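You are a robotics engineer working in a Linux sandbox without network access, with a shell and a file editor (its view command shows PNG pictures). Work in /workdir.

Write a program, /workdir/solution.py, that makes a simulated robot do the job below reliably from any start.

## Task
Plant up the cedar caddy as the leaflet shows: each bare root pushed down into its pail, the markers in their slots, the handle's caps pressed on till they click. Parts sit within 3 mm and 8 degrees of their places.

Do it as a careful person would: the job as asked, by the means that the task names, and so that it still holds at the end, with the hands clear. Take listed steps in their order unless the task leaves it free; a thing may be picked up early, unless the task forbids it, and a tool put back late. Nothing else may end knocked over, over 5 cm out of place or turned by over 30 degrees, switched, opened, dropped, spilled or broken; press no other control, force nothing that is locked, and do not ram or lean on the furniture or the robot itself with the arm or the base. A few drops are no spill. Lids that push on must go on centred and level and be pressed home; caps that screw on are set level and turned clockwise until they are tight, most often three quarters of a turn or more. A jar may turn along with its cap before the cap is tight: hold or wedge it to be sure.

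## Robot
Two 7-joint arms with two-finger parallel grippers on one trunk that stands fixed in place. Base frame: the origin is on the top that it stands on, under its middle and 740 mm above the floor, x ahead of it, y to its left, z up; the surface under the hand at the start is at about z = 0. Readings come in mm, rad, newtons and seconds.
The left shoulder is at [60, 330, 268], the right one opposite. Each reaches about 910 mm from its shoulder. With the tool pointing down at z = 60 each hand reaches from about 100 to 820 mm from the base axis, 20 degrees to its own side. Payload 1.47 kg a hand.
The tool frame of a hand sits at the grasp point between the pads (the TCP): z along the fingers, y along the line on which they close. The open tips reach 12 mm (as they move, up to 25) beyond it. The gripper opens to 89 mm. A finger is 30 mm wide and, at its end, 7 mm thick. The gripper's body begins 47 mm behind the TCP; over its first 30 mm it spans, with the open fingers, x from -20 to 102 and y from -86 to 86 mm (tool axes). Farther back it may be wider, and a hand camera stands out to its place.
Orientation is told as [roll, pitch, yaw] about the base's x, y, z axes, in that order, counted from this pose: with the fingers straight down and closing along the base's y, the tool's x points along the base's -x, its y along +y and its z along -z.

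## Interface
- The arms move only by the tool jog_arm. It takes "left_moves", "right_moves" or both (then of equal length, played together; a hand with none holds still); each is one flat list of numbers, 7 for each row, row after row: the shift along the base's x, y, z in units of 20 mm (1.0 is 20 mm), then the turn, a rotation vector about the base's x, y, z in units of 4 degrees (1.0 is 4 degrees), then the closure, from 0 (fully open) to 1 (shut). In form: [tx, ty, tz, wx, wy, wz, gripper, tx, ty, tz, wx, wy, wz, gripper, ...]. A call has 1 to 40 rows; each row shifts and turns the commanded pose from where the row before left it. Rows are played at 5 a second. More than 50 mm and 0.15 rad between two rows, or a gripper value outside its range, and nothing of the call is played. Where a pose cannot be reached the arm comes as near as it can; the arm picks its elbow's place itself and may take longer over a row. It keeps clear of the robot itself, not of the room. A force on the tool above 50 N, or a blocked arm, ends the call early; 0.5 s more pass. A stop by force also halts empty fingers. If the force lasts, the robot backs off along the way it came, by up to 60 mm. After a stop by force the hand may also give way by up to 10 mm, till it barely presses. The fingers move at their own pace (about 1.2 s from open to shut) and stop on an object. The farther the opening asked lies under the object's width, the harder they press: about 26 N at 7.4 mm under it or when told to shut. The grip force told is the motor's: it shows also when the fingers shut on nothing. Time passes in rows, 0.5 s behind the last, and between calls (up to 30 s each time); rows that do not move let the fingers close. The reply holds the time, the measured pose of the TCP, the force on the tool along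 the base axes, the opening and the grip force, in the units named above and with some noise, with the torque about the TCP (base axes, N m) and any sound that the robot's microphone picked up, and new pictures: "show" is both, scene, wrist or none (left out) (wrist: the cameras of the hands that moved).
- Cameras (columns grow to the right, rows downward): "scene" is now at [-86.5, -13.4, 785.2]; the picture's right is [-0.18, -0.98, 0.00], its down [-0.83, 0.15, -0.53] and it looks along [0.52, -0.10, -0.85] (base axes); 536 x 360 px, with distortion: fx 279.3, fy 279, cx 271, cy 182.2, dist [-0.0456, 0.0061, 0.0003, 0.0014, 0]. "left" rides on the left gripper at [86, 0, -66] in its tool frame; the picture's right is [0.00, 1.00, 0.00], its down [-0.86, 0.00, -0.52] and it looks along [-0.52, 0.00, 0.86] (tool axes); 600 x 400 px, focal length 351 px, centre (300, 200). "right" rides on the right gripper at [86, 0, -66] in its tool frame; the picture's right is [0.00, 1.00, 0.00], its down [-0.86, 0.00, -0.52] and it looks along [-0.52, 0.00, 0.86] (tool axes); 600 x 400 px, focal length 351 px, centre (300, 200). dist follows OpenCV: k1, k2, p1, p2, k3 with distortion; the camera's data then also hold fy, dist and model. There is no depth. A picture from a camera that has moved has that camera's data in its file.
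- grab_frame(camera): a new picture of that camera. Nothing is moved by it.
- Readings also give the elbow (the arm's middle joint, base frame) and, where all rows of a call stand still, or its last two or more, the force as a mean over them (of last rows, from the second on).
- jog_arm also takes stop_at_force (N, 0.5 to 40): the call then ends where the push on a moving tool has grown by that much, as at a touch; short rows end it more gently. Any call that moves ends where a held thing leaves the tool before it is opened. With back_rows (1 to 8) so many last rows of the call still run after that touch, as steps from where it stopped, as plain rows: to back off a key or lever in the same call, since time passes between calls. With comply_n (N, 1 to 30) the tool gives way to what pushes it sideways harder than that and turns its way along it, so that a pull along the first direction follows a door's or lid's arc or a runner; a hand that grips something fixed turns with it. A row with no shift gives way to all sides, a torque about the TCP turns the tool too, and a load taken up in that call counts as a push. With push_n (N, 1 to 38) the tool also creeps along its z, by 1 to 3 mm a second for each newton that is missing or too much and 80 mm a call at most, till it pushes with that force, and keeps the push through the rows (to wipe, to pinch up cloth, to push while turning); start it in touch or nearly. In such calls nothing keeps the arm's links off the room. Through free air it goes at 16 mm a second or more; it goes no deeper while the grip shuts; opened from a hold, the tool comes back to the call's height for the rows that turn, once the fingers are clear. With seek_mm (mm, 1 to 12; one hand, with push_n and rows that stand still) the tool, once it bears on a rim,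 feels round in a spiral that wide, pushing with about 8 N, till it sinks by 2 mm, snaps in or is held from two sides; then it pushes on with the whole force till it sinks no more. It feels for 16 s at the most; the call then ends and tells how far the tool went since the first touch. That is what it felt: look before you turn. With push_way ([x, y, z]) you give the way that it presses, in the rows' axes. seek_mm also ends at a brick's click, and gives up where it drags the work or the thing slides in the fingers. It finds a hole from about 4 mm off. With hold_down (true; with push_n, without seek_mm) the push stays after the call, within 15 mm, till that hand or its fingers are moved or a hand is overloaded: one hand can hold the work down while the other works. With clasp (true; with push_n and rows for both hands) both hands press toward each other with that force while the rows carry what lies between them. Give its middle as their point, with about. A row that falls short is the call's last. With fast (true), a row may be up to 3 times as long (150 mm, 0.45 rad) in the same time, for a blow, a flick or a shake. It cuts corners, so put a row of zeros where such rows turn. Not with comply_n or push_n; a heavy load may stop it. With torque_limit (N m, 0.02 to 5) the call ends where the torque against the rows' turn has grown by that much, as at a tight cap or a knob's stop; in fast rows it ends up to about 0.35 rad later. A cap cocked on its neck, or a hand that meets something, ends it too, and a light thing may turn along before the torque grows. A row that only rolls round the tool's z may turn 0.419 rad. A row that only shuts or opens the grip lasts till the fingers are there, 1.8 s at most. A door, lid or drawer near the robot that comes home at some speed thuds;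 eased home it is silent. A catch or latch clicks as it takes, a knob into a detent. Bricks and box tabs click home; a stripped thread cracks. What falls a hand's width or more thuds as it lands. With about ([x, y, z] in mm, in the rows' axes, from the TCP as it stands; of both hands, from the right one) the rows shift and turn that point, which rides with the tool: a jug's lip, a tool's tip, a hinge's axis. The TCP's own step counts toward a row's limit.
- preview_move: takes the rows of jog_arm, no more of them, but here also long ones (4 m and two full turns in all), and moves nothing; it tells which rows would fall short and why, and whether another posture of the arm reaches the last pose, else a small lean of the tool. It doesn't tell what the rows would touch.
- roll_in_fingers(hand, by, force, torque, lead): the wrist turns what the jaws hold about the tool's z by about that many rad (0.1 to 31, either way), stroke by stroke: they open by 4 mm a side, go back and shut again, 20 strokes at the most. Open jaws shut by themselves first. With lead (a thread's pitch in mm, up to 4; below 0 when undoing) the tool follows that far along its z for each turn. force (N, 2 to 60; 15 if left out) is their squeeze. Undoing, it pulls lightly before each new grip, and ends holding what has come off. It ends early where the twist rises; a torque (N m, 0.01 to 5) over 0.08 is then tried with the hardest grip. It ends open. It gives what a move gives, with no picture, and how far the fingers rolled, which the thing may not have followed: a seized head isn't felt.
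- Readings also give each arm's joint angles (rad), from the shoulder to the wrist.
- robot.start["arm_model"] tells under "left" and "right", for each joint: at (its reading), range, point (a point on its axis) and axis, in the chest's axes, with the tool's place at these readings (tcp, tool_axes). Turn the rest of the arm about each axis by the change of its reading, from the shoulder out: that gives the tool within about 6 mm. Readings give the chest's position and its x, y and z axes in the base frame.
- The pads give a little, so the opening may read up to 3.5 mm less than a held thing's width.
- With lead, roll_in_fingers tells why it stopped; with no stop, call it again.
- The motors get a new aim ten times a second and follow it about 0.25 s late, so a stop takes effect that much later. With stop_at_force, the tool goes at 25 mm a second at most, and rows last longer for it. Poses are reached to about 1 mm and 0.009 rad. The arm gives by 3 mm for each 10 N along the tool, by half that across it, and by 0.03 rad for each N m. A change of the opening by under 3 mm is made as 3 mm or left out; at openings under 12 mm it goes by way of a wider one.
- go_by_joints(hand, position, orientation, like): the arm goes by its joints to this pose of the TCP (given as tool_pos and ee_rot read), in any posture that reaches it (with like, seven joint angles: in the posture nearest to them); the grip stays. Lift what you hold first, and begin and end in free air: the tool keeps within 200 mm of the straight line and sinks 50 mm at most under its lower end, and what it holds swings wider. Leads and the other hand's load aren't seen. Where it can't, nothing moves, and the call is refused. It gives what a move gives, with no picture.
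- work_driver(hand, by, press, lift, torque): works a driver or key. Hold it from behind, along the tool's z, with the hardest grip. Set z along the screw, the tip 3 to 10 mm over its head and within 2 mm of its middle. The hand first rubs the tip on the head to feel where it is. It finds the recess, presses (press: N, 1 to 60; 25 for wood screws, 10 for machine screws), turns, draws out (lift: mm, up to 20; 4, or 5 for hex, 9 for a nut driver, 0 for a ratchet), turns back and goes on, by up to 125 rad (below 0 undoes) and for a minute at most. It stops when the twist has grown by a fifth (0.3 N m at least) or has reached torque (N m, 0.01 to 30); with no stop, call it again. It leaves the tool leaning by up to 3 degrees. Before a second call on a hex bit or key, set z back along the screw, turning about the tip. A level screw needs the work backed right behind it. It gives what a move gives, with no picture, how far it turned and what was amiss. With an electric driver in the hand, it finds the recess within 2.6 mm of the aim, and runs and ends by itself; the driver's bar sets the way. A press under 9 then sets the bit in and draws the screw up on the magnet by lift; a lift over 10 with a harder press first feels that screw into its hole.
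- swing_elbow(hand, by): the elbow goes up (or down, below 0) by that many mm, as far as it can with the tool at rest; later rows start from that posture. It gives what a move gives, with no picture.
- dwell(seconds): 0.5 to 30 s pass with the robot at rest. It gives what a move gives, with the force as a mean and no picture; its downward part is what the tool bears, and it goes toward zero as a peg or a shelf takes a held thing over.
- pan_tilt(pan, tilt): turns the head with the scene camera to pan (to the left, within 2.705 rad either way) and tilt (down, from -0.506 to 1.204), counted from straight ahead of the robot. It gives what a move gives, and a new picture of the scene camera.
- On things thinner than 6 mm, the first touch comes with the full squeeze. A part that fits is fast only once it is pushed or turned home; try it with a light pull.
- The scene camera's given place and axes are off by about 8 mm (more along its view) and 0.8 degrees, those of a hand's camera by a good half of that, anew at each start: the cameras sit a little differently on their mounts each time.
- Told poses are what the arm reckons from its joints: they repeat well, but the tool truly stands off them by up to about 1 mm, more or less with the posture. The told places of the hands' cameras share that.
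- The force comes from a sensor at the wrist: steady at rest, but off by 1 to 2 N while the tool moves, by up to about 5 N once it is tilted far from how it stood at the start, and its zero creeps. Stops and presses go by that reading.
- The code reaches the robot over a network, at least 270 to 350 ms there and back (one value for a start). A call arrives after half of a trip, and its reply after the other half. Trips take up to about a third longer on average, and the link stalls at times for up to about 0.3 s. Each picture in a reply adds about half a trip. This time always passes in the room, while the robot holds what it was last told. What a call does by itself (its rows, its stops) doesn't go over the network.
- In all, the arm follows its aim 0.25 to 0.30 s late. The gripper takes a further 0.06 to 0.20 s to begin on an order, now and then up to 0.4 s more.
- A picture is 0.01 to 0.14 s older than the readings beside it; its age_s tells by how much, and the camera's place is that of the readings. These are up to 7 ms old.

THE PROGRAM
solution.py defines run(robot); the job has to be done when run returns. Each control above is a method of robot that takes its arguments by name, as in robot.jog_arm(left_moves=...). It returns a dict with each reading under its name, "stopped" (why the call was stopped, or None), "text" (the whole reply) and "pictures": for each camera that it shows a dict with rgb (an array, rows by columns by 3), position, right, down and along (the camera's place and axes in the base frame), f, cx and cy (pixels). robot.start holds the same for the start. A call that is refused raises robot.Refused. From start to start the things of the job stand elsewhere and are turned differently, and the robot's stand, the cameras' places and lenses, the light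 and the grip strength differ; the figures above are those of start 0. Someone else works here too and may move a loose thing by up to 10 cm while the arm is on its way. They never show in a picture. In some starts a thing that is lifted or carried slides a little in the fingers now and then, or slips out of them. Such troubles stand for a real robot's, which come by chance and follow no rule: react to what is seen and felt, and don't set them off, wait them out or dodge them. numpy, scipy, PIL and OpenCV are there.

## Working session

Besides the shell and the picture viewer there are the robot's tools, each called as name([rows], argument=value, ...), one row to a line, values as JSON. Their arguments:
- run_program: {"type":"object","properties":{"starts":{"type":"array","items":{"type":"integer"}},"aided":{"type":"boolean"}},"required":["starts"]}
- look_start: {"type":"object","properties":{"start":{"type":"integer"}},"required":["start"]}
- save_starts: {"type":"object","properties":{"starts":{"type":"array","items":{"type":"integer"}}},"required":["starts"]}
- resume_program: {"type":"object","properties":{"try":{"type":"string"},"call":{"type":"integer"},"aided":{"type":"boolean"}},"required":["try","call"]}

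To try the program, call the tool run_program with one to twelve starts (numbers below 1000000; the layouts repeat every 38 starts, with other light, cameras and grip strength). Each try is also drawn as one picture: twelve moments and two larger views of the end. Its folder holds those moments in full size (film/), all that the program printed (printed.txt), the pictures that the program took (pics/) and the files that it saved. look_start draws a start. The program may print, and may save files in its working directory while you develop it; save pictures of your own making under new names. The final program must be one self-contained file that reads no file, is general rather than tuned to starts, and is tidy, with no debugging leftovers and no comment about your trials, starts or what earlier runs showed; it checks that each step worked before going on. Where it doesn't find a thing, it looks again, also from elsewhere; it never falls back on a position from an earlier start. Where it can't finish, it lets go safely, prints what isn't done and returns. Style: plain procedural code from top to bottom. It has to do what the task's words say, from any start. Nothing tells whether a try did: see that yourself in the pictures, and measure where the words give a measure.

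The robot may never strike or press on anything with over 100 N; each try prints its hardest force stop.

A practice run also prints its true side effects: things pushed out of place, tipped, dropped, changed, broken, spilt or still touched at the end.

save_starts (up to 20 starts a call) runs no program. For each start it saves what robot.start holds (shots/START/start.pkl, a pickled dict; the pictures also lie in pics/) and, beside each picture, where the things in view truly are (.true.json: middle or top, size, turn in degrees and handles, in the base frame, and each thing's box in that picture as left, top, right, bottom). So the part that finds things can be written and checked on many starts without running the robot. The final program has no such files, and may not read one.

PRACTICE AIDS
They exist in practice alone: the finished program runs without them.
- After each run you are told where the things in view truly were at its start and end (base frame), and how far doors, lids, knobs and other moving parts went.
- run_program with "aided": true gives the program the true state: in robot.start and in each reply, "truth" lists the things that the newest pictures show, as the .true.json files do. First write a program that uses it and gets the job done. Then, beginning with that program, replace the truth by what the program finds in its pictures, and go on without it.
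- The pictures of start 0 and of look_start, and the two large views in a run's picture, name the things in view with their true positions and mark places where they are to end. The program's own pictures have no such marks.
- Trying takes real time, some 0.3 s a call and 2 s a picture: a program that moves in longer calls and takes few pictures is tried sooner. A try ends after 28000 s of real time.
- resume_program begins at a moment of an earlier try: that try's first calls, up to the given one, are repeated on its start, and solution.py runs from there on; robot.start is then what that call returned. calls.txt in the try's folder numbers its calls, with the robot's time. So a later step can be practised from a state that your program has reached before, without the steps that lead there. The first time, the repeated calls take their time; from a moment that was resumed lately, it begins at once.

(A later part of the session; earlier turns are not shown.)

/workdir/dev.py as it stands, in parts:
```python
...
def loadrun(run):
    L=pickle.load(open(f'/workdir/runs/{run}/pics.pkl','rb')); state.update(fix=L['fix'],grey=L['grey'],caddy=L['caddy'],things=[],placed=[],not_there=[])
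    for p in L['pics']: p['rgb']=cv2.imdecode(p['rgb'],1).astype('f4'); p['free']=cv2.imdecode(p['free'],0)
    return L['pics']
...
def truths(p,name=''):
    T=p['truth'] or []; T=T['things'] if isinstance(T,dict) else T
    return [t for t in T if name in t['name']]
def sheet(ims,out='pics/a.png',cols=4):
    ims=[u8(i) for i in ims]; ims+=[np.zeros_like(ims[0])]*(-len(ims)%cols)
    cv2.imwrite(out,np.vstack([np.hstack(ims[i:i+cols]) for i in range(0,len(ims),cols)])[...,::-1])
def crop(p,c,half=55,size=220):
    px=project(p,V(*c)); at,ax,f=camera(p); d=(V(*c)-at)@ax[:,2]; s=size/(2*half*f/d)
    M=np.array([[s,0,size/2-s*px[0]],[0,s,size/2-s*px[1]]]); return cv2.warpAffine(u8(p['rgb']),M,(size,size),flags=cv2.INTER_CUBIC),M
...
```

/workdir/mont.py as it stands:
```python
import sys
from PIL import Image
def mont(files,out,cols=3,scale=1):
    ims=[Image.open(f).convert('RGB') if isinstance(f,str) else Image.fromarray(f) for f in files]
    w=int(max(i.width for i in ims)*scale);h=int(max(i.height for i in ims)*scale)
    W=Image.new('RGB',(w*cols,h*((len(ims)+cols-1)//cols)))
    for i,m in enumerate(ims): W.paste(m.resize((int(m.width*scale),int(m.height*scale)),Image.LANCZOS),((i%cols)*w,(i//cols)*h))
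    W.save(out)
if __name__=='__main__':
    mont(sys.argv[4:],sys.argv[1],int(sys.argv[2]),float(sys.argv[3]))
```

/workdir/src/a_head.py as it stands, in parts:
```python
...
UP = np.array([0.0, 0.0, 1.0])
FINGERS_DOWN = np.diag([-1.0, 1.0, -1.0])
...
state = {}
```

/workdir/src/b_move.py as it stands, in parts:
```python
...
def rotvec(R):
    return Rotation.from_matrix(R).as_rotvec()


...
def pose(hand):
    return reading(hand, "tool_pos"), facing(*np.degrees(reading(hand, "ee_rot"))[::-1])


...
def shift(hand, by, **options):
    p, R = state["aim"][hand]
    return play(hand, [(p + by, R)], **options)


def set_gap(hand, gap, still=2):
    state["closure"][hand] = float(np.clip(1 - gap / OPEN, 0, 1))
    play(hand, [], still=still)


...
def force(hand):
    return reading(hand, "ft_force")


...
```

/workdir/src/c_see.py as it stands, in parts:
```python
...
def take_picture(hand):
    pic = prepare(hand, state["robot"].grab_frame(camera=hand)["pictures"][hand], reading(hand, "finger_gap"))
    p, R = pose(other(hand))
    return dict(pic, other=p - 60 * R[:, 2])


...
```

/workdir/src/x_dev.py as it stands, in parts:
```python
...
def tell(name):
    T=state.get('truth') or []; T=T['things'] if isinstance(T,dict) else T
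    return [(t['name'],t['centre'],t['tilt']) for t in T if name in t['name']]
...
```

```bash
cd /workdir && cat src/i_rosettes.py src/x_dev.py build.py dev.py lay.py
```

```text
# ---------------------------------------------------------------- step 2: the rosettes

STATION = np.array([330.0, -90.0, 330.0])
PLANTED_Z = 76.7


def soil_hole(colour):
    return pail_place(PAILS[ROSETTES.index(colour)])


def crown_span(rosette, closing):
    """The crown's width along a line of closing, and the middle of that width."""
    along = (rosette["leaves"] - rosette["at"]) @ closing
    return np.ptp(along) + 1.5, rosette["at"] + closing * (along.max() + along.min()) / 2


def planting_poses(hand, grip, colour, without=None):
    """Poses with the root ten millimetres deep in its pail."""
    hole = soil_hole(colour)
    return tool_poses(hand, grip, hole + (CROWN - 10) * UP, UP, obstacles(hole, without), way=UP)


def plan_rosette(hand, rosette):
    """A standing crown is taken where it is narrow; a lying one aslant, so that the hand can set it upright."""
    axis, columns, options = rosette["axis"], obstacles(rosette["at"], rosette), []
    if axis[2] > 0.9:
        lines = [direction(azimuth, 90) for azimuth in range(0, 180, 10)]
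        widths = np.array([crown_span(rosette, line)[0] for line in lines])
        costs = 0.4 * (widths - widths.min()) + 1.5 * (widths - np.minimum(np.roll(widths, 1), np.roll(widths, -1))).clip(0)
        holds = [(0, 9, 0, 0), (15, 8, 0, 1), (-15, 8, 0, 1), (30, 7, 0, 3)]
    else:
        lines = [rotation(np.radians(roll) * axis) @ unit(np.cross(UP, axis)) for roll in (0, 10, -10, 20, -20)]
        costs = [0, 1, 1, 3, 3]
        holds = [(side * lean, depth, side * across, cost + 4 * (side < 0)) for side in (1, -1) for lean, depth, across, cost in
                 ((44, 7, 0, 0), (44, 5.5, 0, 1.5), (35, 6, -3, 1), (52, 7, 2, 0), (26, 5, -5, 3))]
    for lean, depth, across, cost in holds:
        places = planting_poses(hand, leaning_grip(lean, depth, 35, 46, across=across), rosette["colour"], rosette)
        for line, more in zip(lines, costs):
            width, middle = crown_span(rosette, line)
            for spare in (14, 7):
                grip = leaning_grip(lean, depth, width - 4, width + spare, across=across, cost=cost + more + 3 * (spare < 10))
                options += paired(tool_poses(hand, grip, middle, axis, columns, (0, 180), closing=line), places)
    return first_reachable(hand, options)


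def grip_gently(hand, gap):
    """Closes in small steps till the leaves press back a little."""
    while gap > 22:
        set_gap(hand, gap, still=4)
        if reading(hand, "finger_force") > 3.0:
            return True
        gap -= 3.05
    return False


def lift_rosette(hand, rosette):
    """Straight up, unless the root lies under the edge of the stand."""
    x, y = caddy_local(rosette["at"] - CROWN * rosette["axis"])[:2] - STAND[:2]
    under = np.array(STAND[2:4]) + 6 - np.abs([x, y])
    if rosette["axis"][2] < 0.9 and under.min() > 0:
        side = under.argmin()
        shift(hand, 3 * UP + caddy_axes()[:, side] * np.sign((x, y)[side]) * (under[side] + 3), step=4)
    shift(hand, 70 * UP, step=10)


def measure_root(hand, grip, colour):
    """Shows the held rosette to the other hand's camera from several sides; gives the grip as it really is, or None."""
    viewer, views = other(hand), []
    yaws = (120, 165, 225, 285) if abs(grip["lean"]) < 20 else (180, 235, 305, 350) if grip["lean"] > 0 else (60, 125, 180, 350)
    for yaw in yaws:
        if not travel(hand, STATION, facing(yaw), still=2) or not holding(hand, 20):
            park(viewer)
            return None
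        if not views:
            own = in_tool(take_picture(hand), hand)
            views = [(own, np.zeros((3, 3)))] if grip["lean"] > 20 else []
            travel(viewer, STATION + (0, 200, -45) - facing(-90, -50) @ CAMERA_AT, facing(-90, -50), height=330, still=2)
        views.append((in_tool(take_picture(viewer), hand), pose(hand)[1].T))
    park(viewer)

    def near_grip(middles, axes):
        return (np.linalg.norm(middles - grip["point"], axis=1) / 30) ** 2 + (np.linalg.norm(axes - grip["axis"], axis=1) / 1.2) ** 2

    def misses(x):
        points = x[:3] + np.outer(heights, unit(x[3:6]))
        return np.concatenate([(project(pic, points + turn @ x[6:]) - pixels).ravel() for pic, turn, pixels in seen]
                              + [0.2 * x[6:], 0.03 * (x[:3] - grip["point"]), x[3:6] - grip["axis"]])

    heights, seen = np.array([2 - CROWN, 21 - CROWN]), []
    for pic, turn in views:
        middle, axis, clear = max((fit_root([pic], colour, grip["point"] + down * UP, grip["axis"], 3, near_grip) for down in (-3, 0, 4)),
                                  key=lambda fit: fit[2])
        seen.append((pic, turn, project(pic, middle + np.outer(heights, axis))))
        DEBUG(hand, " view", middle, axis, clear)
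    fit = least_squares(misses, [*grip["point"], *grip["axis"], 0, 0, 0], loss="cauchy", f_scale=1.0)
    DEBUG(hand, "root", fit.x[:3], unit(fit.x[3:6]), "nominal", grip["point"], "offset", fit.x[6:], "miss", fit.fun[:-9])
    if np.median(np.abs(fit.fun[:-9])) > 2:
        return None
    return dict(grip, point=fit.x[:3], axis=unit(fit.x[3:6]), shut=reading(hand, "finger_gap"), open=reading(hand, "finger_gap") + 9,
                crown=crown_pixel(own, colour, fit.x[:3]))


def crown_pixel(pic, colour, middle):
    """The centre of the crown's colour round where the held rosette should be."""
    rows, columns = np.nonzero(coloured(pic, colour))
    pixels = np.stack([columns, rows], 1)
    near = pixels[np.linalg.norm(pixels - project(pic, middle), axis=1) < 90]
    return near.mean(0) if len(near) else np.zeros(2)


def insert_root(hand, grip, colour):
    """Feeds the root into the hole in the soil; False if it missed, or the rosette has moved in the fingers."""
    place = first_reachable(hand, planting_poses(hand, grip, colour))
    if not place:
        return False
    p, R, hole = place["p"], place["R"], soil_hole(colour)
    pics = side_views(hand, p + 10 * UP, R, grip, hole)
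    found = find_mark(pics, hole, (4.5,), 7)
    now = crown_pixel(in_tool(take_picture(hand), hand), colour, grip["point"])
    DEBUG(hand, "hole", found is not None and found - hole, "slid", now - grip["crown"], "room", place["room"], "yaw", np.degrees(reading(hand, "ee_rot")))
    if found is None or not holding(hand, 20) or np.linalg.norm(now - grip["crown"]) > 6:
        return False
    p, points, columns = p + found - hole, grip_points(grip) @ R.T, obstacles(hole)
    deepest = max(down for down in range(10) if down == 0 or clearance(place["p"] - down * UP + points, columns) > 1.5)
    for across, aside in ((0, 0), (1.6, 0), (-1.6, 0), (0, 1.6), (0, -1.6)):
        top = p + 14 * UP + across * unit(R[:, 0] * (1, 1, 0)) + aside * unit(R[:, 1] * (1, 1, 0))
        error = settle(hand, top, R, grip["point"] - CROWN * grip["axis"])
        load = push_down(hand, p[2] + 3, 1.0, 1.5)
        DEBUG(hand, " poke", error, pose(hand)[0] - p, load)
        if pose(hand)[0][2] < p[2] + 5:
            load = push_down(hand, p[2] - deepest, 4.0, 1.5)
            DEBUG(hand, " in", deepest, pose(hand)[0] - p, load, state["heard"][-20:])
            return True
        shift(hand, 10 * UP, step=5)
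    shift(hand, 40 * UP, step=10)
    return False


def is_planted(hand, colour):
    place = soil_hole(colour) * (1, 1, 0) + PLANTED_Z * UP
    pics = [view_from(hand, place + (30, aside, 230), 180, 20) for aside in (-80, 80)]
    follow_caddy(pics)
    middle = nearest_blobs(pics, colour, place, 200)[1]
    DEBUG(hand, "planted", middle is not None and middle - place, tell(colour + " rosette"))
    return middle is not None and np.linalg.norm(middle[:2] - place[:2]) < 6 and abs(middle[2] - place[2]) < 5


def plant_rosettes():
    hand = "right"
    for _ in range(14):
        wanted = [colour for colour in ROSETTES if not any(thing["kind"] == "rosette" and thing["colour"] == colour for thing in state["placed"])]
        if not wanted:
            return
        rosette = min((next_thing("rosette", colour) for colour in wanted), key=lambda thing: thing["axis"][2] < 0.9)
        colour, stood = rosette["colour"], rosette["axis"][2] > 0.9
        park(other(hand))
        if not look_closely(hand, rosette):
            forget(rosette, True)
            continue
        if stood and rosette["axis"][2] < 0.9 and len(wanted) > 1:
            continue
        pick = plan_rosette(hand, rosette)
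        DEBUG(hand, "rosette", colour, rosette["at"], rosette["axis"], pick and (pick["room"], pick["grip"]["lean"], pick["grip"]["shut"], pick["grip"]["open"]))
        if not pick:
            raise GiveUp(f"there is no room to take the {colour} rosette")
        if not reach_for(hand, pick, rosette, 4):
            DEBUG(hand, "not reached")
            continue
        if not grip_gently(hand, pick["grip"]["shut"] + 1):
            DEBUG(hand, "no grip")
            set_gap(hand, pick["grip"]["open"])
            shift(hand, 60 * pick["back"], step=15)
            continue
        DEBUG(hand, "gripped")
        lift_rosette(hand, rosette)
        grip = pick["grip"]
        for _ in range(3):
            measured = measure_root(hand, grip, colour)
            grip = measured or grip
            if not holding(hand, 20) or (measured and insert_root(hand, grip, colour)):
                break
        else:
            raise GiveUp(f"the {colour} rosette does not go into its pail")
        if not holding(hand, 20):
            DEBUG(hand, "lost")
            continue
        forget(rosette)
        set_gap(hand, grip["open"], still=3)
        shift(hand, 20 * UP, step=5)
        press_on(hand, soil_hole(colour) * (1, 1, 0) + 85.5 * UP, None, 12, 7, 1.0)
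        if is_planted(hand, colour):
            state["placed"].append(dict(rosette, at=soil_hole(colour) * (1, 1, 0) + PLANTED_Z * UP, axis=UP))
    raise GiveUp("the rosettes could not all be planted")

import pickle,time as _time,base64,zlib
np.set_printoptions(precision=1,suppress=True,linewidth=190)
VERBOSE=open('debug.txt','w')
def V(*a): return np.array(a,float)
def fmt(a):
    if isinstance(a,(float,np.floating)): return f'{a:.2f}'
    if isinstance(a,np.ndarray): return np.array2string(a,precision=2 if np.abs(a).max()<=1.001 else 1).replace('  ',' ')
    if isinstance(a,(tuple,list)): return '('+' '.join(map(fmt,a))+')'
    return str(a)
def DEBUG(h,*a):
    r=state['reply']
    print(f"#{CALLS[0]} t{r['time']:.0f}",h[0],*map(fmt,a),'| F',fmt(force(h)),'gap',r[h+'_finger_gap'],r[h+'_finger_force'],r.get('heard',''),(r['stopped'] or '')[:50],file=VERBOSE,flush=True)
CALLS=[0]; PICS=[]
class Counted:
    def __init__(s,r): s.r=r; s.start=r.start; s.Refused=r.Refused
    def __getattr__(s,n):
        def f(**k):
            CALLS[0]+=1; r=getattr(s.r,n)(**k)
            if n=='jog_arm' and r['stopped'] and 'stop_at_force' not in k and 'push_n' not in k: print(f'#{CALLS[0]} STOP',r['stopped'][:90],file=VERBOSE,flush=True)
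            if 'thud' in str(r.get('heard','')): print(f'#{CALLS[0]} THUD',file=VERBOSE,flush=True)
            if n=='grab_frame' and 'truth' in r: state['truth']=r['truth']
            return r
        return f
_take=take_picture
def take_picture(hand):
    pic=_take(hand); PICS.append(dict(pic,rgb=pic['rgb'].astype('u1'),call=CALLS[0],poses={h:pose(h) for h in HANDS},truth=state.get('truth'))); return pic
def tell(name):
    T=state.get('truth') or []; T=T['things'] if isinstance(T,dict) else T
    return [(t['name'],t['centre'],t['tilt']) for t in T if name in t['name']]
def strip(t): return {k:v for k,v in t.items() if k not in('pic','pics')}
def checkpoint(name):
    s={k:state[k] for k in('caddy','fix','grey','not_there')}; s.update({k:[strip(t) for t in state[k]] for k in('things','placed')})
    pickle.dump(s,open(f'cp_{name}.pkl','wb')); print(f'#{CALLS[0]} checkpoint',name,file=VERBOSE,flush=True)
def dev_run(robot,stages,restore=None,first=0):
    t0=_time.time(); begin(Counted(robot)); CALLS[0]=first; done=[]
    if restore: state.update(pickle.loads(zlib.decompress(base64.b64decode(restore))),views=[])
    try:
        for st in stages:
            st(); checkpoint(st.__name__); done.append(st.__name__)
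    except GiveUp as e: print('GIVEUP',e); print('GIVEUP',e,file=VERBOSE)
    finally:
        VERBOSE.flush()
        for p in PICS: p['rgb']=cv2.imencode('.png',p['rgb'])[1]; p['free']=cv2.imencode('.png',p['free'])[1]
        pickle.dump(dict(pics=PICS,fix=state['fix'],grey=state['grey'],caddy=state.get('caddy')),open('pics.pkl','wb'))
    print('done',done[-1:],CALLS[0],'calls',len(PICS),'pics',round(_time.time()-t0),'s')
"""build.py stage[,stage...] [run checkpoint]  -> dev solution.py"""
import glob,sys,base64,zlib,re
src=''.join(open(f).read() for f in sorted(glob.glob('/workdir/src/[a-v]_*.py')))+open('/workdir/src/x_dev.py').read()
if len(sys.argv)>4: src+=open(sys.argv[4]).read()
restore=None; first=0
if len(sys.argv)>2 and sys.argv[2]!='-':
    restore=base64.b64encode(zlib.compress(open(f'/workdir/runs/{sys.argv[2]}/cp_{sys.argv[3]}.pkl','rb').read())).decode()
    first=int(re.search(r'#(\d+) checkpoint '+sys.argv[3],open(f'/workdir/runs/{sys.argv[2]}/debug.txt').read())[1]); print('resume at call',first)
src+=f'\ndef run(robot):\n    dev_run(robot,[{sys.argv[1]}],{restore!r},{first})\n'
compile(src,'solution','exec'); open('/workdir/solution.py','w').write(src)
import glob,pickle,time,os,sys
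from mont import mont
SRC=''.join(open(f).read() for f in sorted(glob.glob('/workdir/src/[a-w]_*.py')))
exec(compile(SRC,'lib','exec'))
np.set_printoptions(precision=2,suppress=True,linewidth=170)
def V(*a): return np.array(a,float)
RUNS=sorted(os.path.basename(os.path.dirname(f)) for f in glob.glob('/workdir/runs/01[89]_*/log.pkl'))
def load(run,cal=True):
    L=pickle.load(open(f'/workdir/runs/{run}/log.pkl','rb')); P=[]
    for p in L['pics']:
        q=prepare(p['hand'],p,p['gap']); q['tag']=p['tag']; q['tool']=p['tool']; q['other']=V(230,600 if p['hand']=='right' else -600,390); P.append(q)
    state['fix']={h:np.zeros(7) for h in HANDS}; state['grey']={}; state['things']=[]
    if cal: state.update(pickle.load(open(f'/workdir/runs/{run}/cal.pkl','rb')))
    if cal:
        for h in HANDS: learn_grey(h,[p for p in P if p['hand']==h and p['tag']=='calib'])
    return P,L['things']
def u8(a): return np.clip(a,0,255).astype('u1')
def loadrun(run):
    L=pickle.load(open(f'/workdir/runs/{run}/pics.pkl','rb')); state.update(fix=L['fix'],grey=L['grey'],caddy=L['caddy'],things=[],placed=[],not_there=[])
    for p in L['pics']: p['rgb']=cv2.imdecode(p['rgb'],1).astype('f4'); p['free']=cv2.imdecode(p['free'],0)
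    return L['pics']
def at_call(P,n): return [p for p in P if p['call']<=n][-1]
def truths(p,name=''):
    T=p['truth'] or []; T=T['things'] if isinstance(T,dict) else T
    return [t for t in T if name in t['name']]
def sheet(ims,out='pics/a.png',cols=4):
    ims=[u8(i) for i in ims]; ims+=[np.zeros_like(ims[0])]*(-len(ims)%cols)
    cv2.imwrite(out,np.vstack([np.hstack(ims[i:i+cols]) for i in range(0,len(ims),cols)])[...,::-1])
def crop(p,c,half=55,size=220):
    px=project(p,V(*c)); at,ax,f=camera(p); d=(V(*c)-at)@ax[:,2]; s=size/(2*half*f/d)
    M=np.array([[s,0,size/2-s*px[0]],[0,s,size/2-s*px[1]]]); return cv2.warpAffine(u8(p['rgb']),M,(size,size),flags=cv2.INTER_CUBIC),M
def draw(p,shape,at,axis,half,size=200,c=None):
    im,M=crop(p,at if c is None else c,half,size); A=swing(UP,axis); pts,_=outline(p,shape,at,A); px=project(p,at+pts@A.T)@M[:,:2].T+M[:,2]
    for x,y in px: cv2.circle(im,(int(round(x)),int(round(y))),0,(255,0,255),-1)
    return im
def tooled(p,h=None):
    q,R=p['poses'][h or p['hand']]; return dict(p,at=(p['at']-q)@R,axes=R.T@p['axes'])
def DEBUG(*a): pass
import json,numpy as np
def layout(s):
    T={}
    for c in ('scene','left','right'):
        d=json.load(open(f'shots/{s}/pics/000_{c}.true.json'))
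        for t in d['things']: T[(t['name'],tuple(t['centre']))]=t
    return list(T.values())
if __name__=='__main__':
    for s in range(38):
        L=layout(s); O=[t for t in L if t['name']=='cedar caddy']
        mk=[t for t in L if t['name']=='yellow marker']
        O=np.array(O[0]['centre'][:2]) if O else np.array(mk[0]['centre'][:2])-[110,135]
        f=lambda t:f"{t['name'].replace('small ','').replace('bare-root ','').replace('wooden ','').replace('handle ','')[:3]}({int(t['centre'][0])},{int(t['centre'][1])},{int(t['centre'][2])})"+(f"T{t['tilt']}" if t['tilt'] else '')
        ly=[t for t in L if 'rosette' in t['name'] and t['tilt']>5]
        print(s,O.astype(int),'ly:',*[f(t) for t in ly],'|',*[f(t)+f"y{int(t['yaw'])}" for t in L if 'bar' in t['name'].split()],*[f(t) for t in L if 'cap' in t['name'].split()])
```

```bash
cd /workdir && ls runs/021_start0 runs/021_start0/film && sed -n 55,84p runs/021_start0/calls.txt | cut -c1-220; cat > t_x.py <<'E'
from dev import *
P=loadrun('021_start0')
for p in P[-8:]: print(p['call'],p['poses']['left'][0],[(t['name'],t['centre'],t['tilt'],t['yaw']) for t in truths(p,'white pail')+truths(p,'white') if 'pail' in t['name']][:1])
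sheet([p['rgb'] for p in P[-4:]],cols=2)
E
python t_x.py
```

```text
runs/021_start0:
calls.txt
cp_look_round.pkl
debug.txt
film
film.png
pics
pics.pkl
printed.txt
solution.py

runs/021_start0/film:
00_0s.png
01_13s.png
02_35s.png
03_51s.png
04_66s.png
05_78s.png
06_89s.png
07_109s.png
08_131s.png
09_148s.png
10_168s.png
11_183s.png
55 139.2 s preview_move
56 142.8 s jog_arm
57 144.4 s jog_arm
58 144.8 s grab_frame
59 147.9 s jog_arm
60 150.4 s jog_arm
61 152.1 s jog_arm
62 153.4 s jog_arm
63 153.7 s grab_frame
64 154.4 s preview_move
65 157.9 s jog_arm
66 160.0 s jog_arm
67 161.9 s jog_arm
68 163.0 s jog_arm
69 164.3 s jog_arm
70 164.6 s grab_frame
71 165.1 s preview_move
72 167.7 s jog_arm
73 169.8 s jog_arm
74 171.8 s jog_arm
75 173.0 s jog_arm
76 174.2 s jog_arm
77 174.6 s grab_frame
78 175.2 s preview_move
79 177.6 s jog_arm
80 179.7 s jog_arm
81 181.7 s jog_arm
82 182.9 s jog_arm
48 [263.8 121.1 309.7] [('small white pail', [378.0, 110.0, 33.0], 0, -176.0)]
50 [330.7 227.2 216.1] [('small white pail', [378.0, 110.0, 33.0], 0, -176.0)]
52 [412.5 110.8 232.6] [('small white pail', [378.0, 110.0, 33.0], 0, -176.0)]
54 [330.7  -5.2 215.2] [('small white pail', [378.0, 110.0, 33.0], 0, -176.0)]
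58 [366.8 129.6 108.9] [('small white pail', [378.0, 110.0, 33.0], 0, -176.0)]
63 [374.7 114.3 137.5] [('small white pail', [377.0, 110.0, 103.0], 0, -176.0)]
70 [ 373.3 -119.8  139.2] [('small white pail', [379.0, -126.0, 105.0], 6, -178.0)]
77 [ 371.8 -119.6  138.9] [('small white pail', [377.0, -127.0, 105.0], 8, -178.0)]
```

View /workdir/pics/a.png

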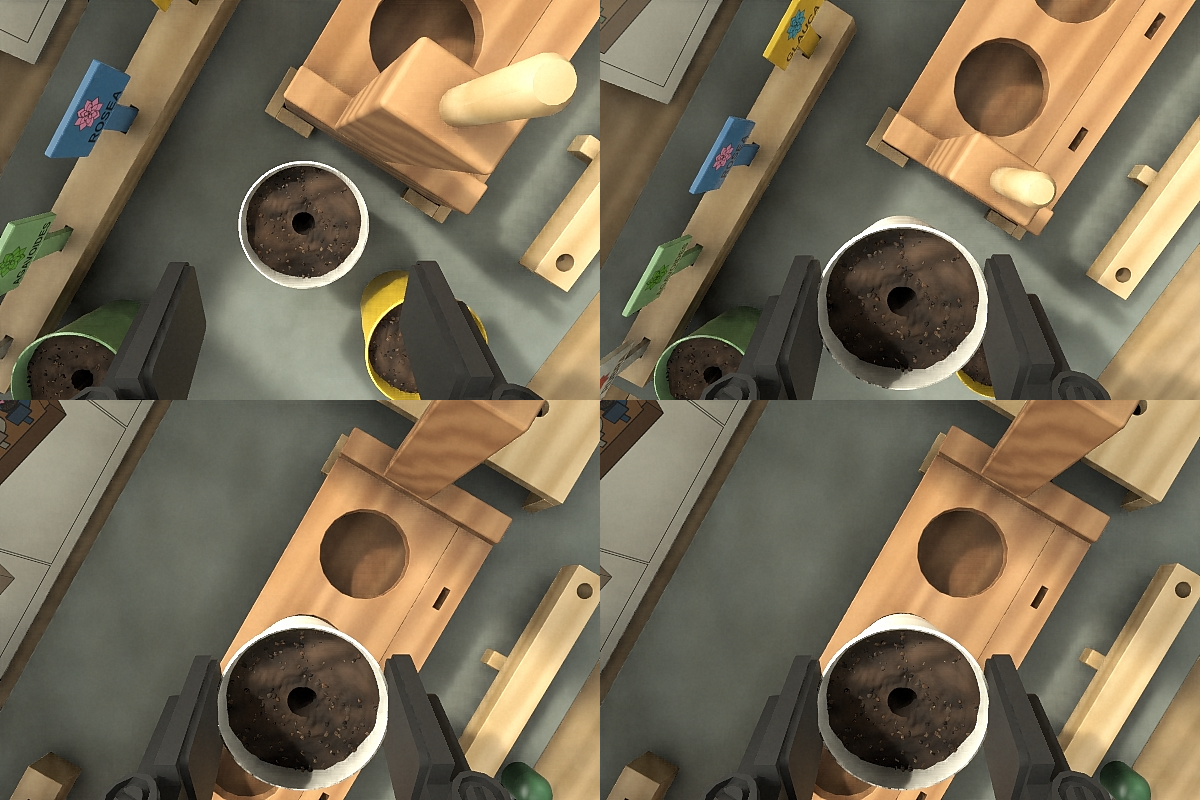

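```bash
cd /workdir && cat runs/021_start35/printed.txt | tail -5; sed -n 58,68p runs/021_start35/calls.txt | cut -c1-220; cat > t_x.py <<'E'
from dev import *
P=loadrun('021_start35')
for p in P[-20:]: print(p['call'],p['hand'],p['poses']['right'][0],[(t['name'],t['centre'],t['tilt'],t['yaw']) for t in truths(p,'pale')][:1])
S=[p for p in P if 188<p['call']<212]
sheet([p['rgb'] for p in S],cols=3)
E
python t_x.py
```

```text
GIVEUP the pale rosette does not go into its pail
done ['seat_pails'] 248 calls 88 pics 555 s
58 143.2 s grab_frame
59 146.2 s jog_arm
60 147.9 s jog_arm
61 149.5 s jog_arm
62 151.2 s jog_arm
63 152.6 s jog_arm
64 156.5 s jog_arm
65 156.8 s grab_frame
66 159.4 s jog_arm
67 159.7 s grab_frame
68 163.2 s jog_arm
201 left [330.  -90.7 330.1] [('bare-root pale rosette', [329.0, -88.0, 299.0], 2, -150.0)]
206 right [340.1  31.7 155.9] [('bare-root pale rosette', [345.0, 33.0, 125.0], 9, 166.0)]
208 right [400.6  -3.3 156. ] [('bare-root pale rosette', [406.0, -2.0, 125.0], 9, 166.0)]
210 right [370.6  14.1 155.9] [('bare-root pale rosette', [376.0, 15.0, 125.0], 9, 166.0)]
212 right [329.6 -89.4 330.2] [('bare-root pale rosette', [333.0, -92.0, 299.0], 2, 45.0)]
214 left [329.6 -89.4 330.2] [('bare-root pale rosette', [333.0, -92.0, 299.0], 2, 45.0)]
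216 left [330.1 -89.9 330.3] [('bare-root pale rosette', [334.0, -89.0, 299.0], 2, 90.0)]
218 left [329.9 -90.2 329.8] [('bare-root pale rosette', [332.0, -87.0, 299.0], 2, 150.0)]
220 left [329.6 -90.3 329.6] [('bare-root pale rosette', [328.0, -88.0, 298.0], 2, -149.0)]
225 right [340.1  30.  156.6] [('bare-root pale rosette', [346.0, 33.0, 125.0], 11, 164.0)]
227 right [400.7  -5.5 156.9] [('bare-root pale rosette', [406.0, -3.0, 125.0], 11, 164.0)]
229 right [370.5  12.2 156.7] [('bare-root pale rosette', [376.0, 15.0, 125.0], 11, 164.0)]
231 right [330.3 -89.7 329.9] [('bare-root pale rosette', [334.0, -93.0, 298.0], 5, 45.0)]
233 left [330.2 -89.6 329.9] [('bare-root pale rosette', [334.0, -93.0, 298.0], 5, 45.0)]
235 left [330.1 -90.3 329.9] [('bare-root pale rosette', [335.0, -91.0, 298.0], 4, 89.0)]
237 left [330.3 -90.8 329.8] [('bare-root pale rosette', [333.0, -88.0, 298.0], 4, 149.0)]
239 left [330.3 -89.7 330.1] [('bare-root pale rosette', [330.0, -86.0, 298.0], 5, -150.0)]
244 right [337.5  18.7 156.5] [('bare-root pale rosette', [341.0, 21.0, 124.0], 11, -176.0)]
246 right [406.1   6.9 156.4] [('bare-root pale rosette', [410.0, 9.0, 124.0], 11, -176.0)]
248 right [371.9  13.2 156.2] [('bare-root pale rosette', [376.0, 15.0, 124.0], 11, -176.0)]
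```

View /workdir/pics/a.png

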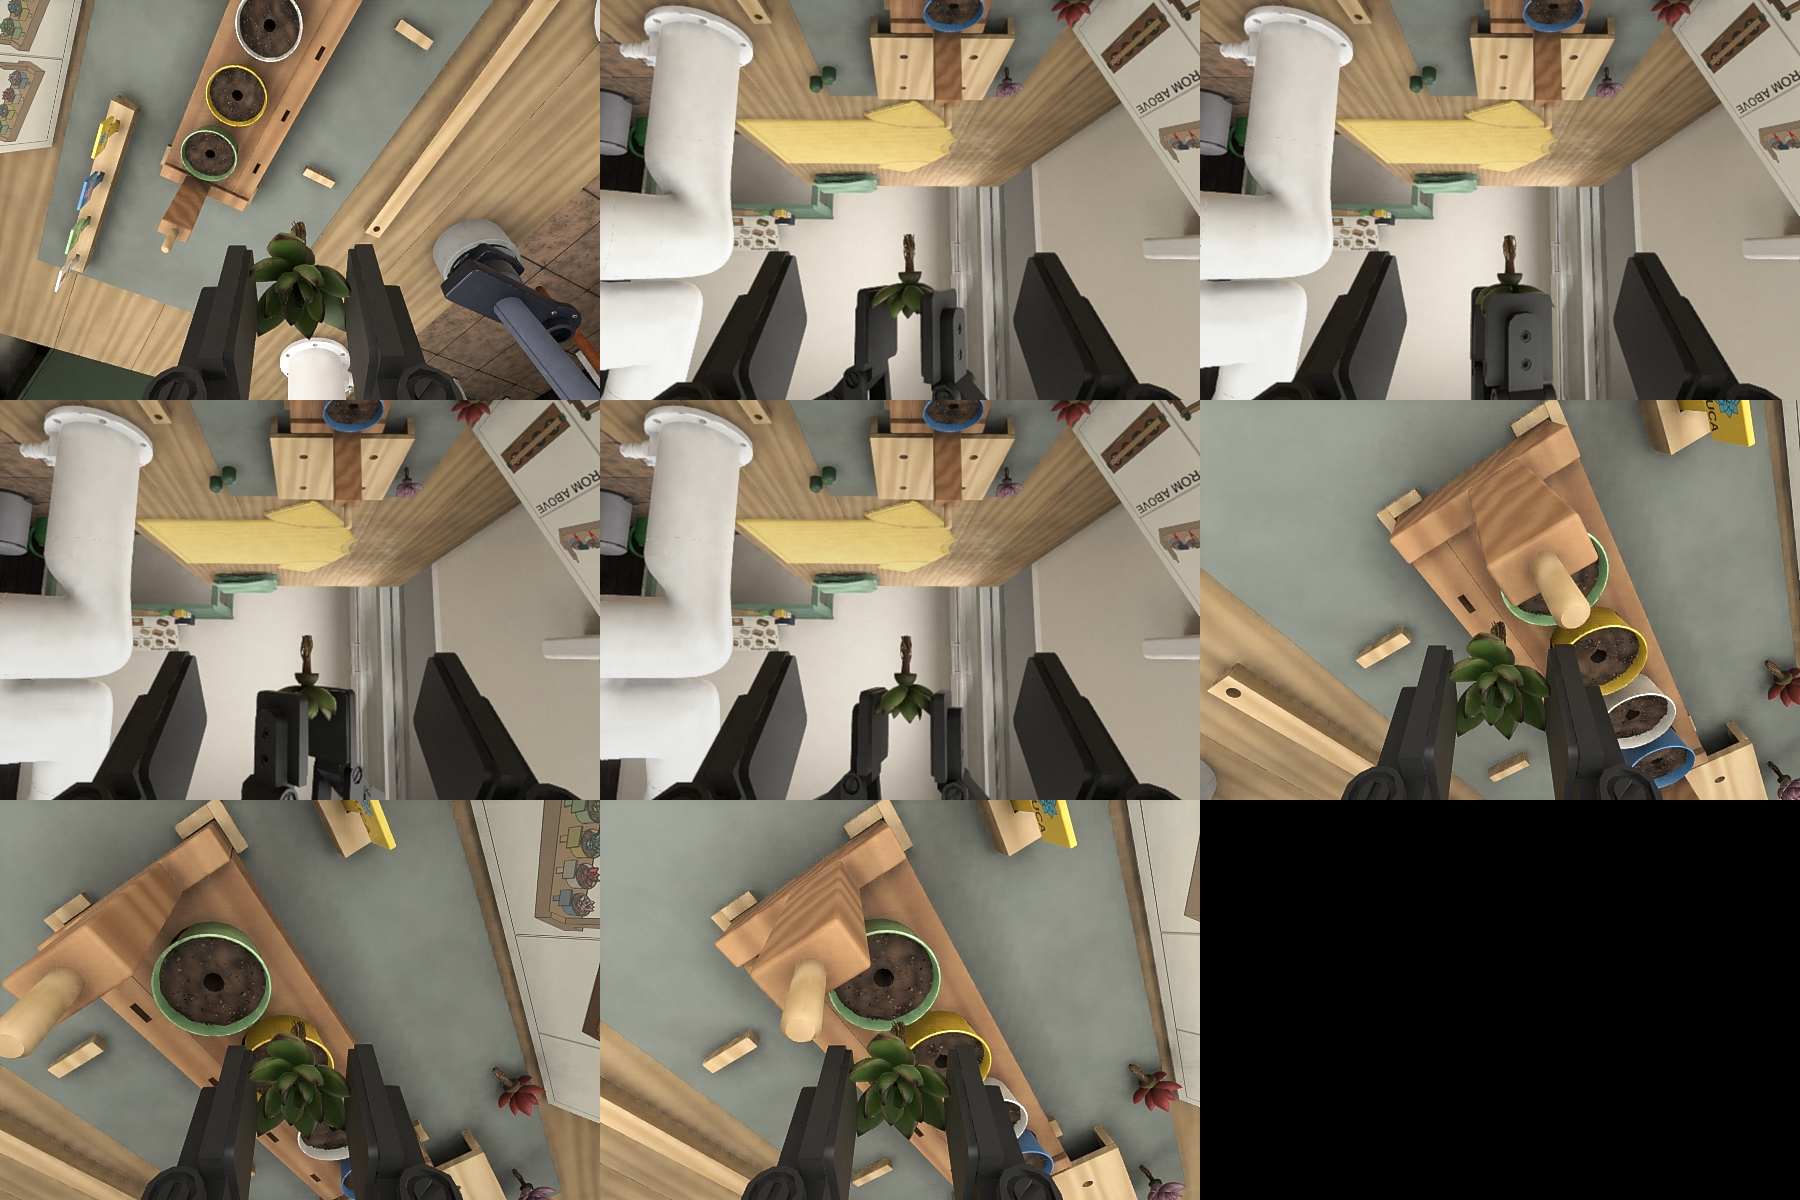

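```bash
cd /workdir && cat > t_x.py <<'E'
from dev import *
P=loadrun('021_start35')
S=[p for p in P if 188<p['call']<242 and p['hand']=='left']
ims=[]
for p in S:
    im,M=crop(p,(330,-90,295),32,260); ims.append(im)
sheet(ims,cols=6)
E
python t_x.py
```

```text
(no output)
```

View /workdir/pics/a.png

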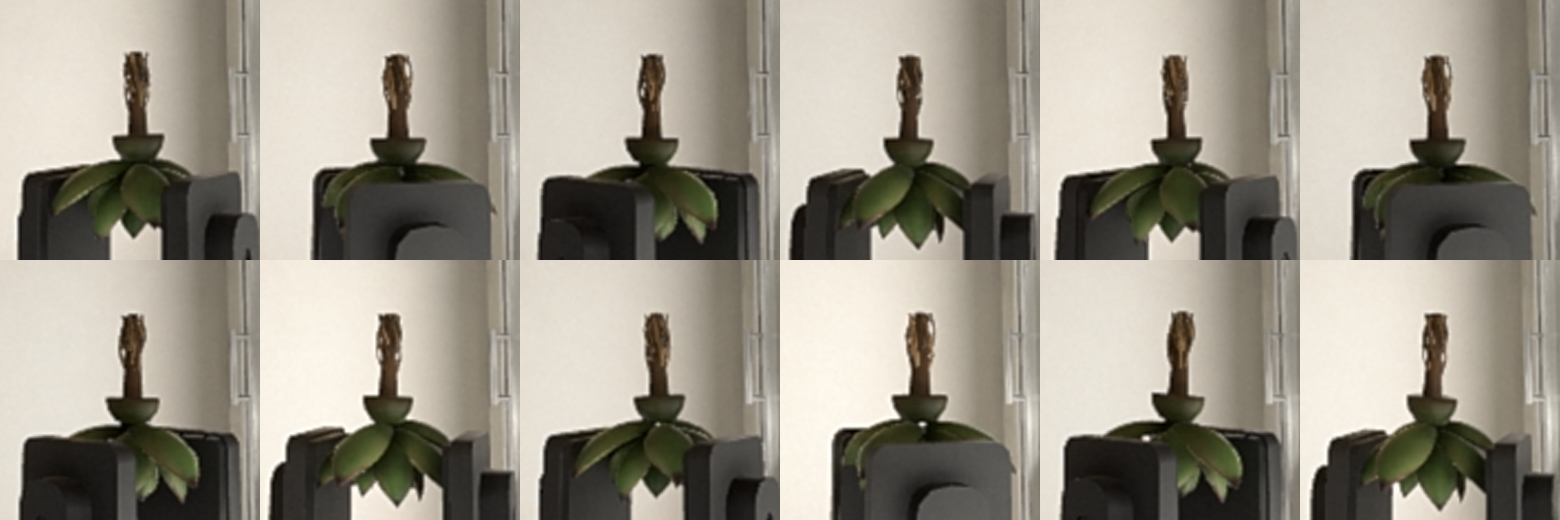

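```bash
cd /workdir && cat > t_x.py <<'E'
from dev import *
P=loadrun('021_start8')
S=[p for p in P if 149<p['call']<200]
for p in S: print(p['call'],p['hand'],p['poses']['right'][0],np.degrees(rotvec(p['poses']['right'][1]@FINGERS_DOWN.T))[2].round(),[(t['centre'],t['size'],t['tilt'],t['yaw']) for t in truths(p,'pale')][:1])
ims=[crop(p,(422,-414,50),45,260)[0] for p in S[:12]]
sheet(ims,cols=6)
E
python t_x.py; sed -n 158,168p runs/021_start8/calls.txt | cut -c1-200; cat runs/021_start8/printed.txt | tail
```

```text
152 right [ 373.9 -302.2  215.7] -178.0 [([418.0, -414.0, 38.0], [38.0, 43.0, 45.0], 0, -90.0)]
154 right [ 456.  -417.8  233. ] -180.0 [([418.0, -414.0, 38.0], [38.0, 43.0, 45.0], 0, -90.0)]
156 right [ 373.8 -533.4  215.3] -178.0 [([418.0, -414.0, 38.0], [38.0, 43.0, 45.0], 0, -90.0)]
160 right [ 422.3 -413.4  113.3] 160.0 [([418.0, -414.0, 38.0], [38.0, 43.0, 45.0], 0, -90.0)]
167 right [ 375.5 -297.1  215.8] 178.0 [([416.0, -410.0, 49.0], [38.0, 43.0, 45.0], 68, -124.0)]
169 right [ 455.5 -414.5  232.7] -180.0 [([416.0, -410.0, 49.0], [38.0, 43.0, 45.0], 68, -124.0)]
171 right [ 375.5 -529.   215.1] -178.0 [([416.0, -410.0, 49.0], [38.0, 43.0, 45.0], 68, -124.0)]
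175 right [ 428.3 -418.   114.8] 180.0 [([416.0, -410.0, 49.0], [38.0, 43.0, 45.0], 68, -124.0)]
180 right [ 382.  -300.9  215. ] -177.0 [([416.0, -410.0, 49.0], [38.0, 43.0, 45.0], 68, -124.0)]
182 right [ 462.5 -416.4  232.4] -180.0 [([416.0, -410.0, 49.0], [38.0, 43.0, 45.0], 68, -124.0)]
184 right [ 382.9 -531.1  215.6] -178.0 [([416.0, -410.0, 49.0], [38.0, 43.0, 45.0], 68, -124.0)]
188 right [ 425.4 -419.1  113. ] 150.0 [([416.0, -410.0, 49.0], [38.0, 43.0, 45.0], 68, -124.0)]
192 right [ 380.2 -300.4  215.8] -178.0 [([416.0, -411.0, 49.0], [38.0, 43.0, 45.0], 68, -126.0)]
194 right [ 461.6 -417.   231.9] -180.0 [([416.0, -411.0, 49.0], [38.0, 43.0, 45.0], 68, -126.0)]
196 right [ 379.8 -532.3  215.5] 178.0 [([416.0, -411.0, 49.0], [38.0, 43.0, 45.0], 68, -126.0)]
158 344.9 s jog_arm
159 346.6 s jog_arm
160 346.9 s grab_frame
161 350.1 s jog_arm
162 352.9 s jog_arm
163 355.1 s jog_arm
164 357.0 s jog_arm
165 360.7 s jog_arm
166 364.2 s jog_arm
167 364.7 s grab_frame
168 367.4 s jog_arm
GIVEUP a pale rosette was not found
done ['seat_pails'] 284 calls 102 pics 603 s
```

View /workdir/pics/a.png

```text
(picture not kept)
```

```bash
cd /workdir && cat > x1.py <<'E'

def exp():
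    h='right'
    print(pose(h)[0])
    take_picture(h); print(tell('pale'))
    for g in (42,38.5,35,31.9,28.8):
        set_gap(h,g,still=4); r=state['reply']
        take_picture(h); print(g,r['right_finger_gap'],r['right_finger_force'],force(h),r['stopped'],tell('pale'))
    for i in range(5):
        shift(h,6*UP,still=1); r=state['reply']
        take_picture(h); print(i,r['right_finger_gap'],r['right_finger_force'],force(h),r['stopped'],tell('pale'))
E
python build.py exp 021_start8 seat_pails x1.py
```

```text
resume at call 149
```

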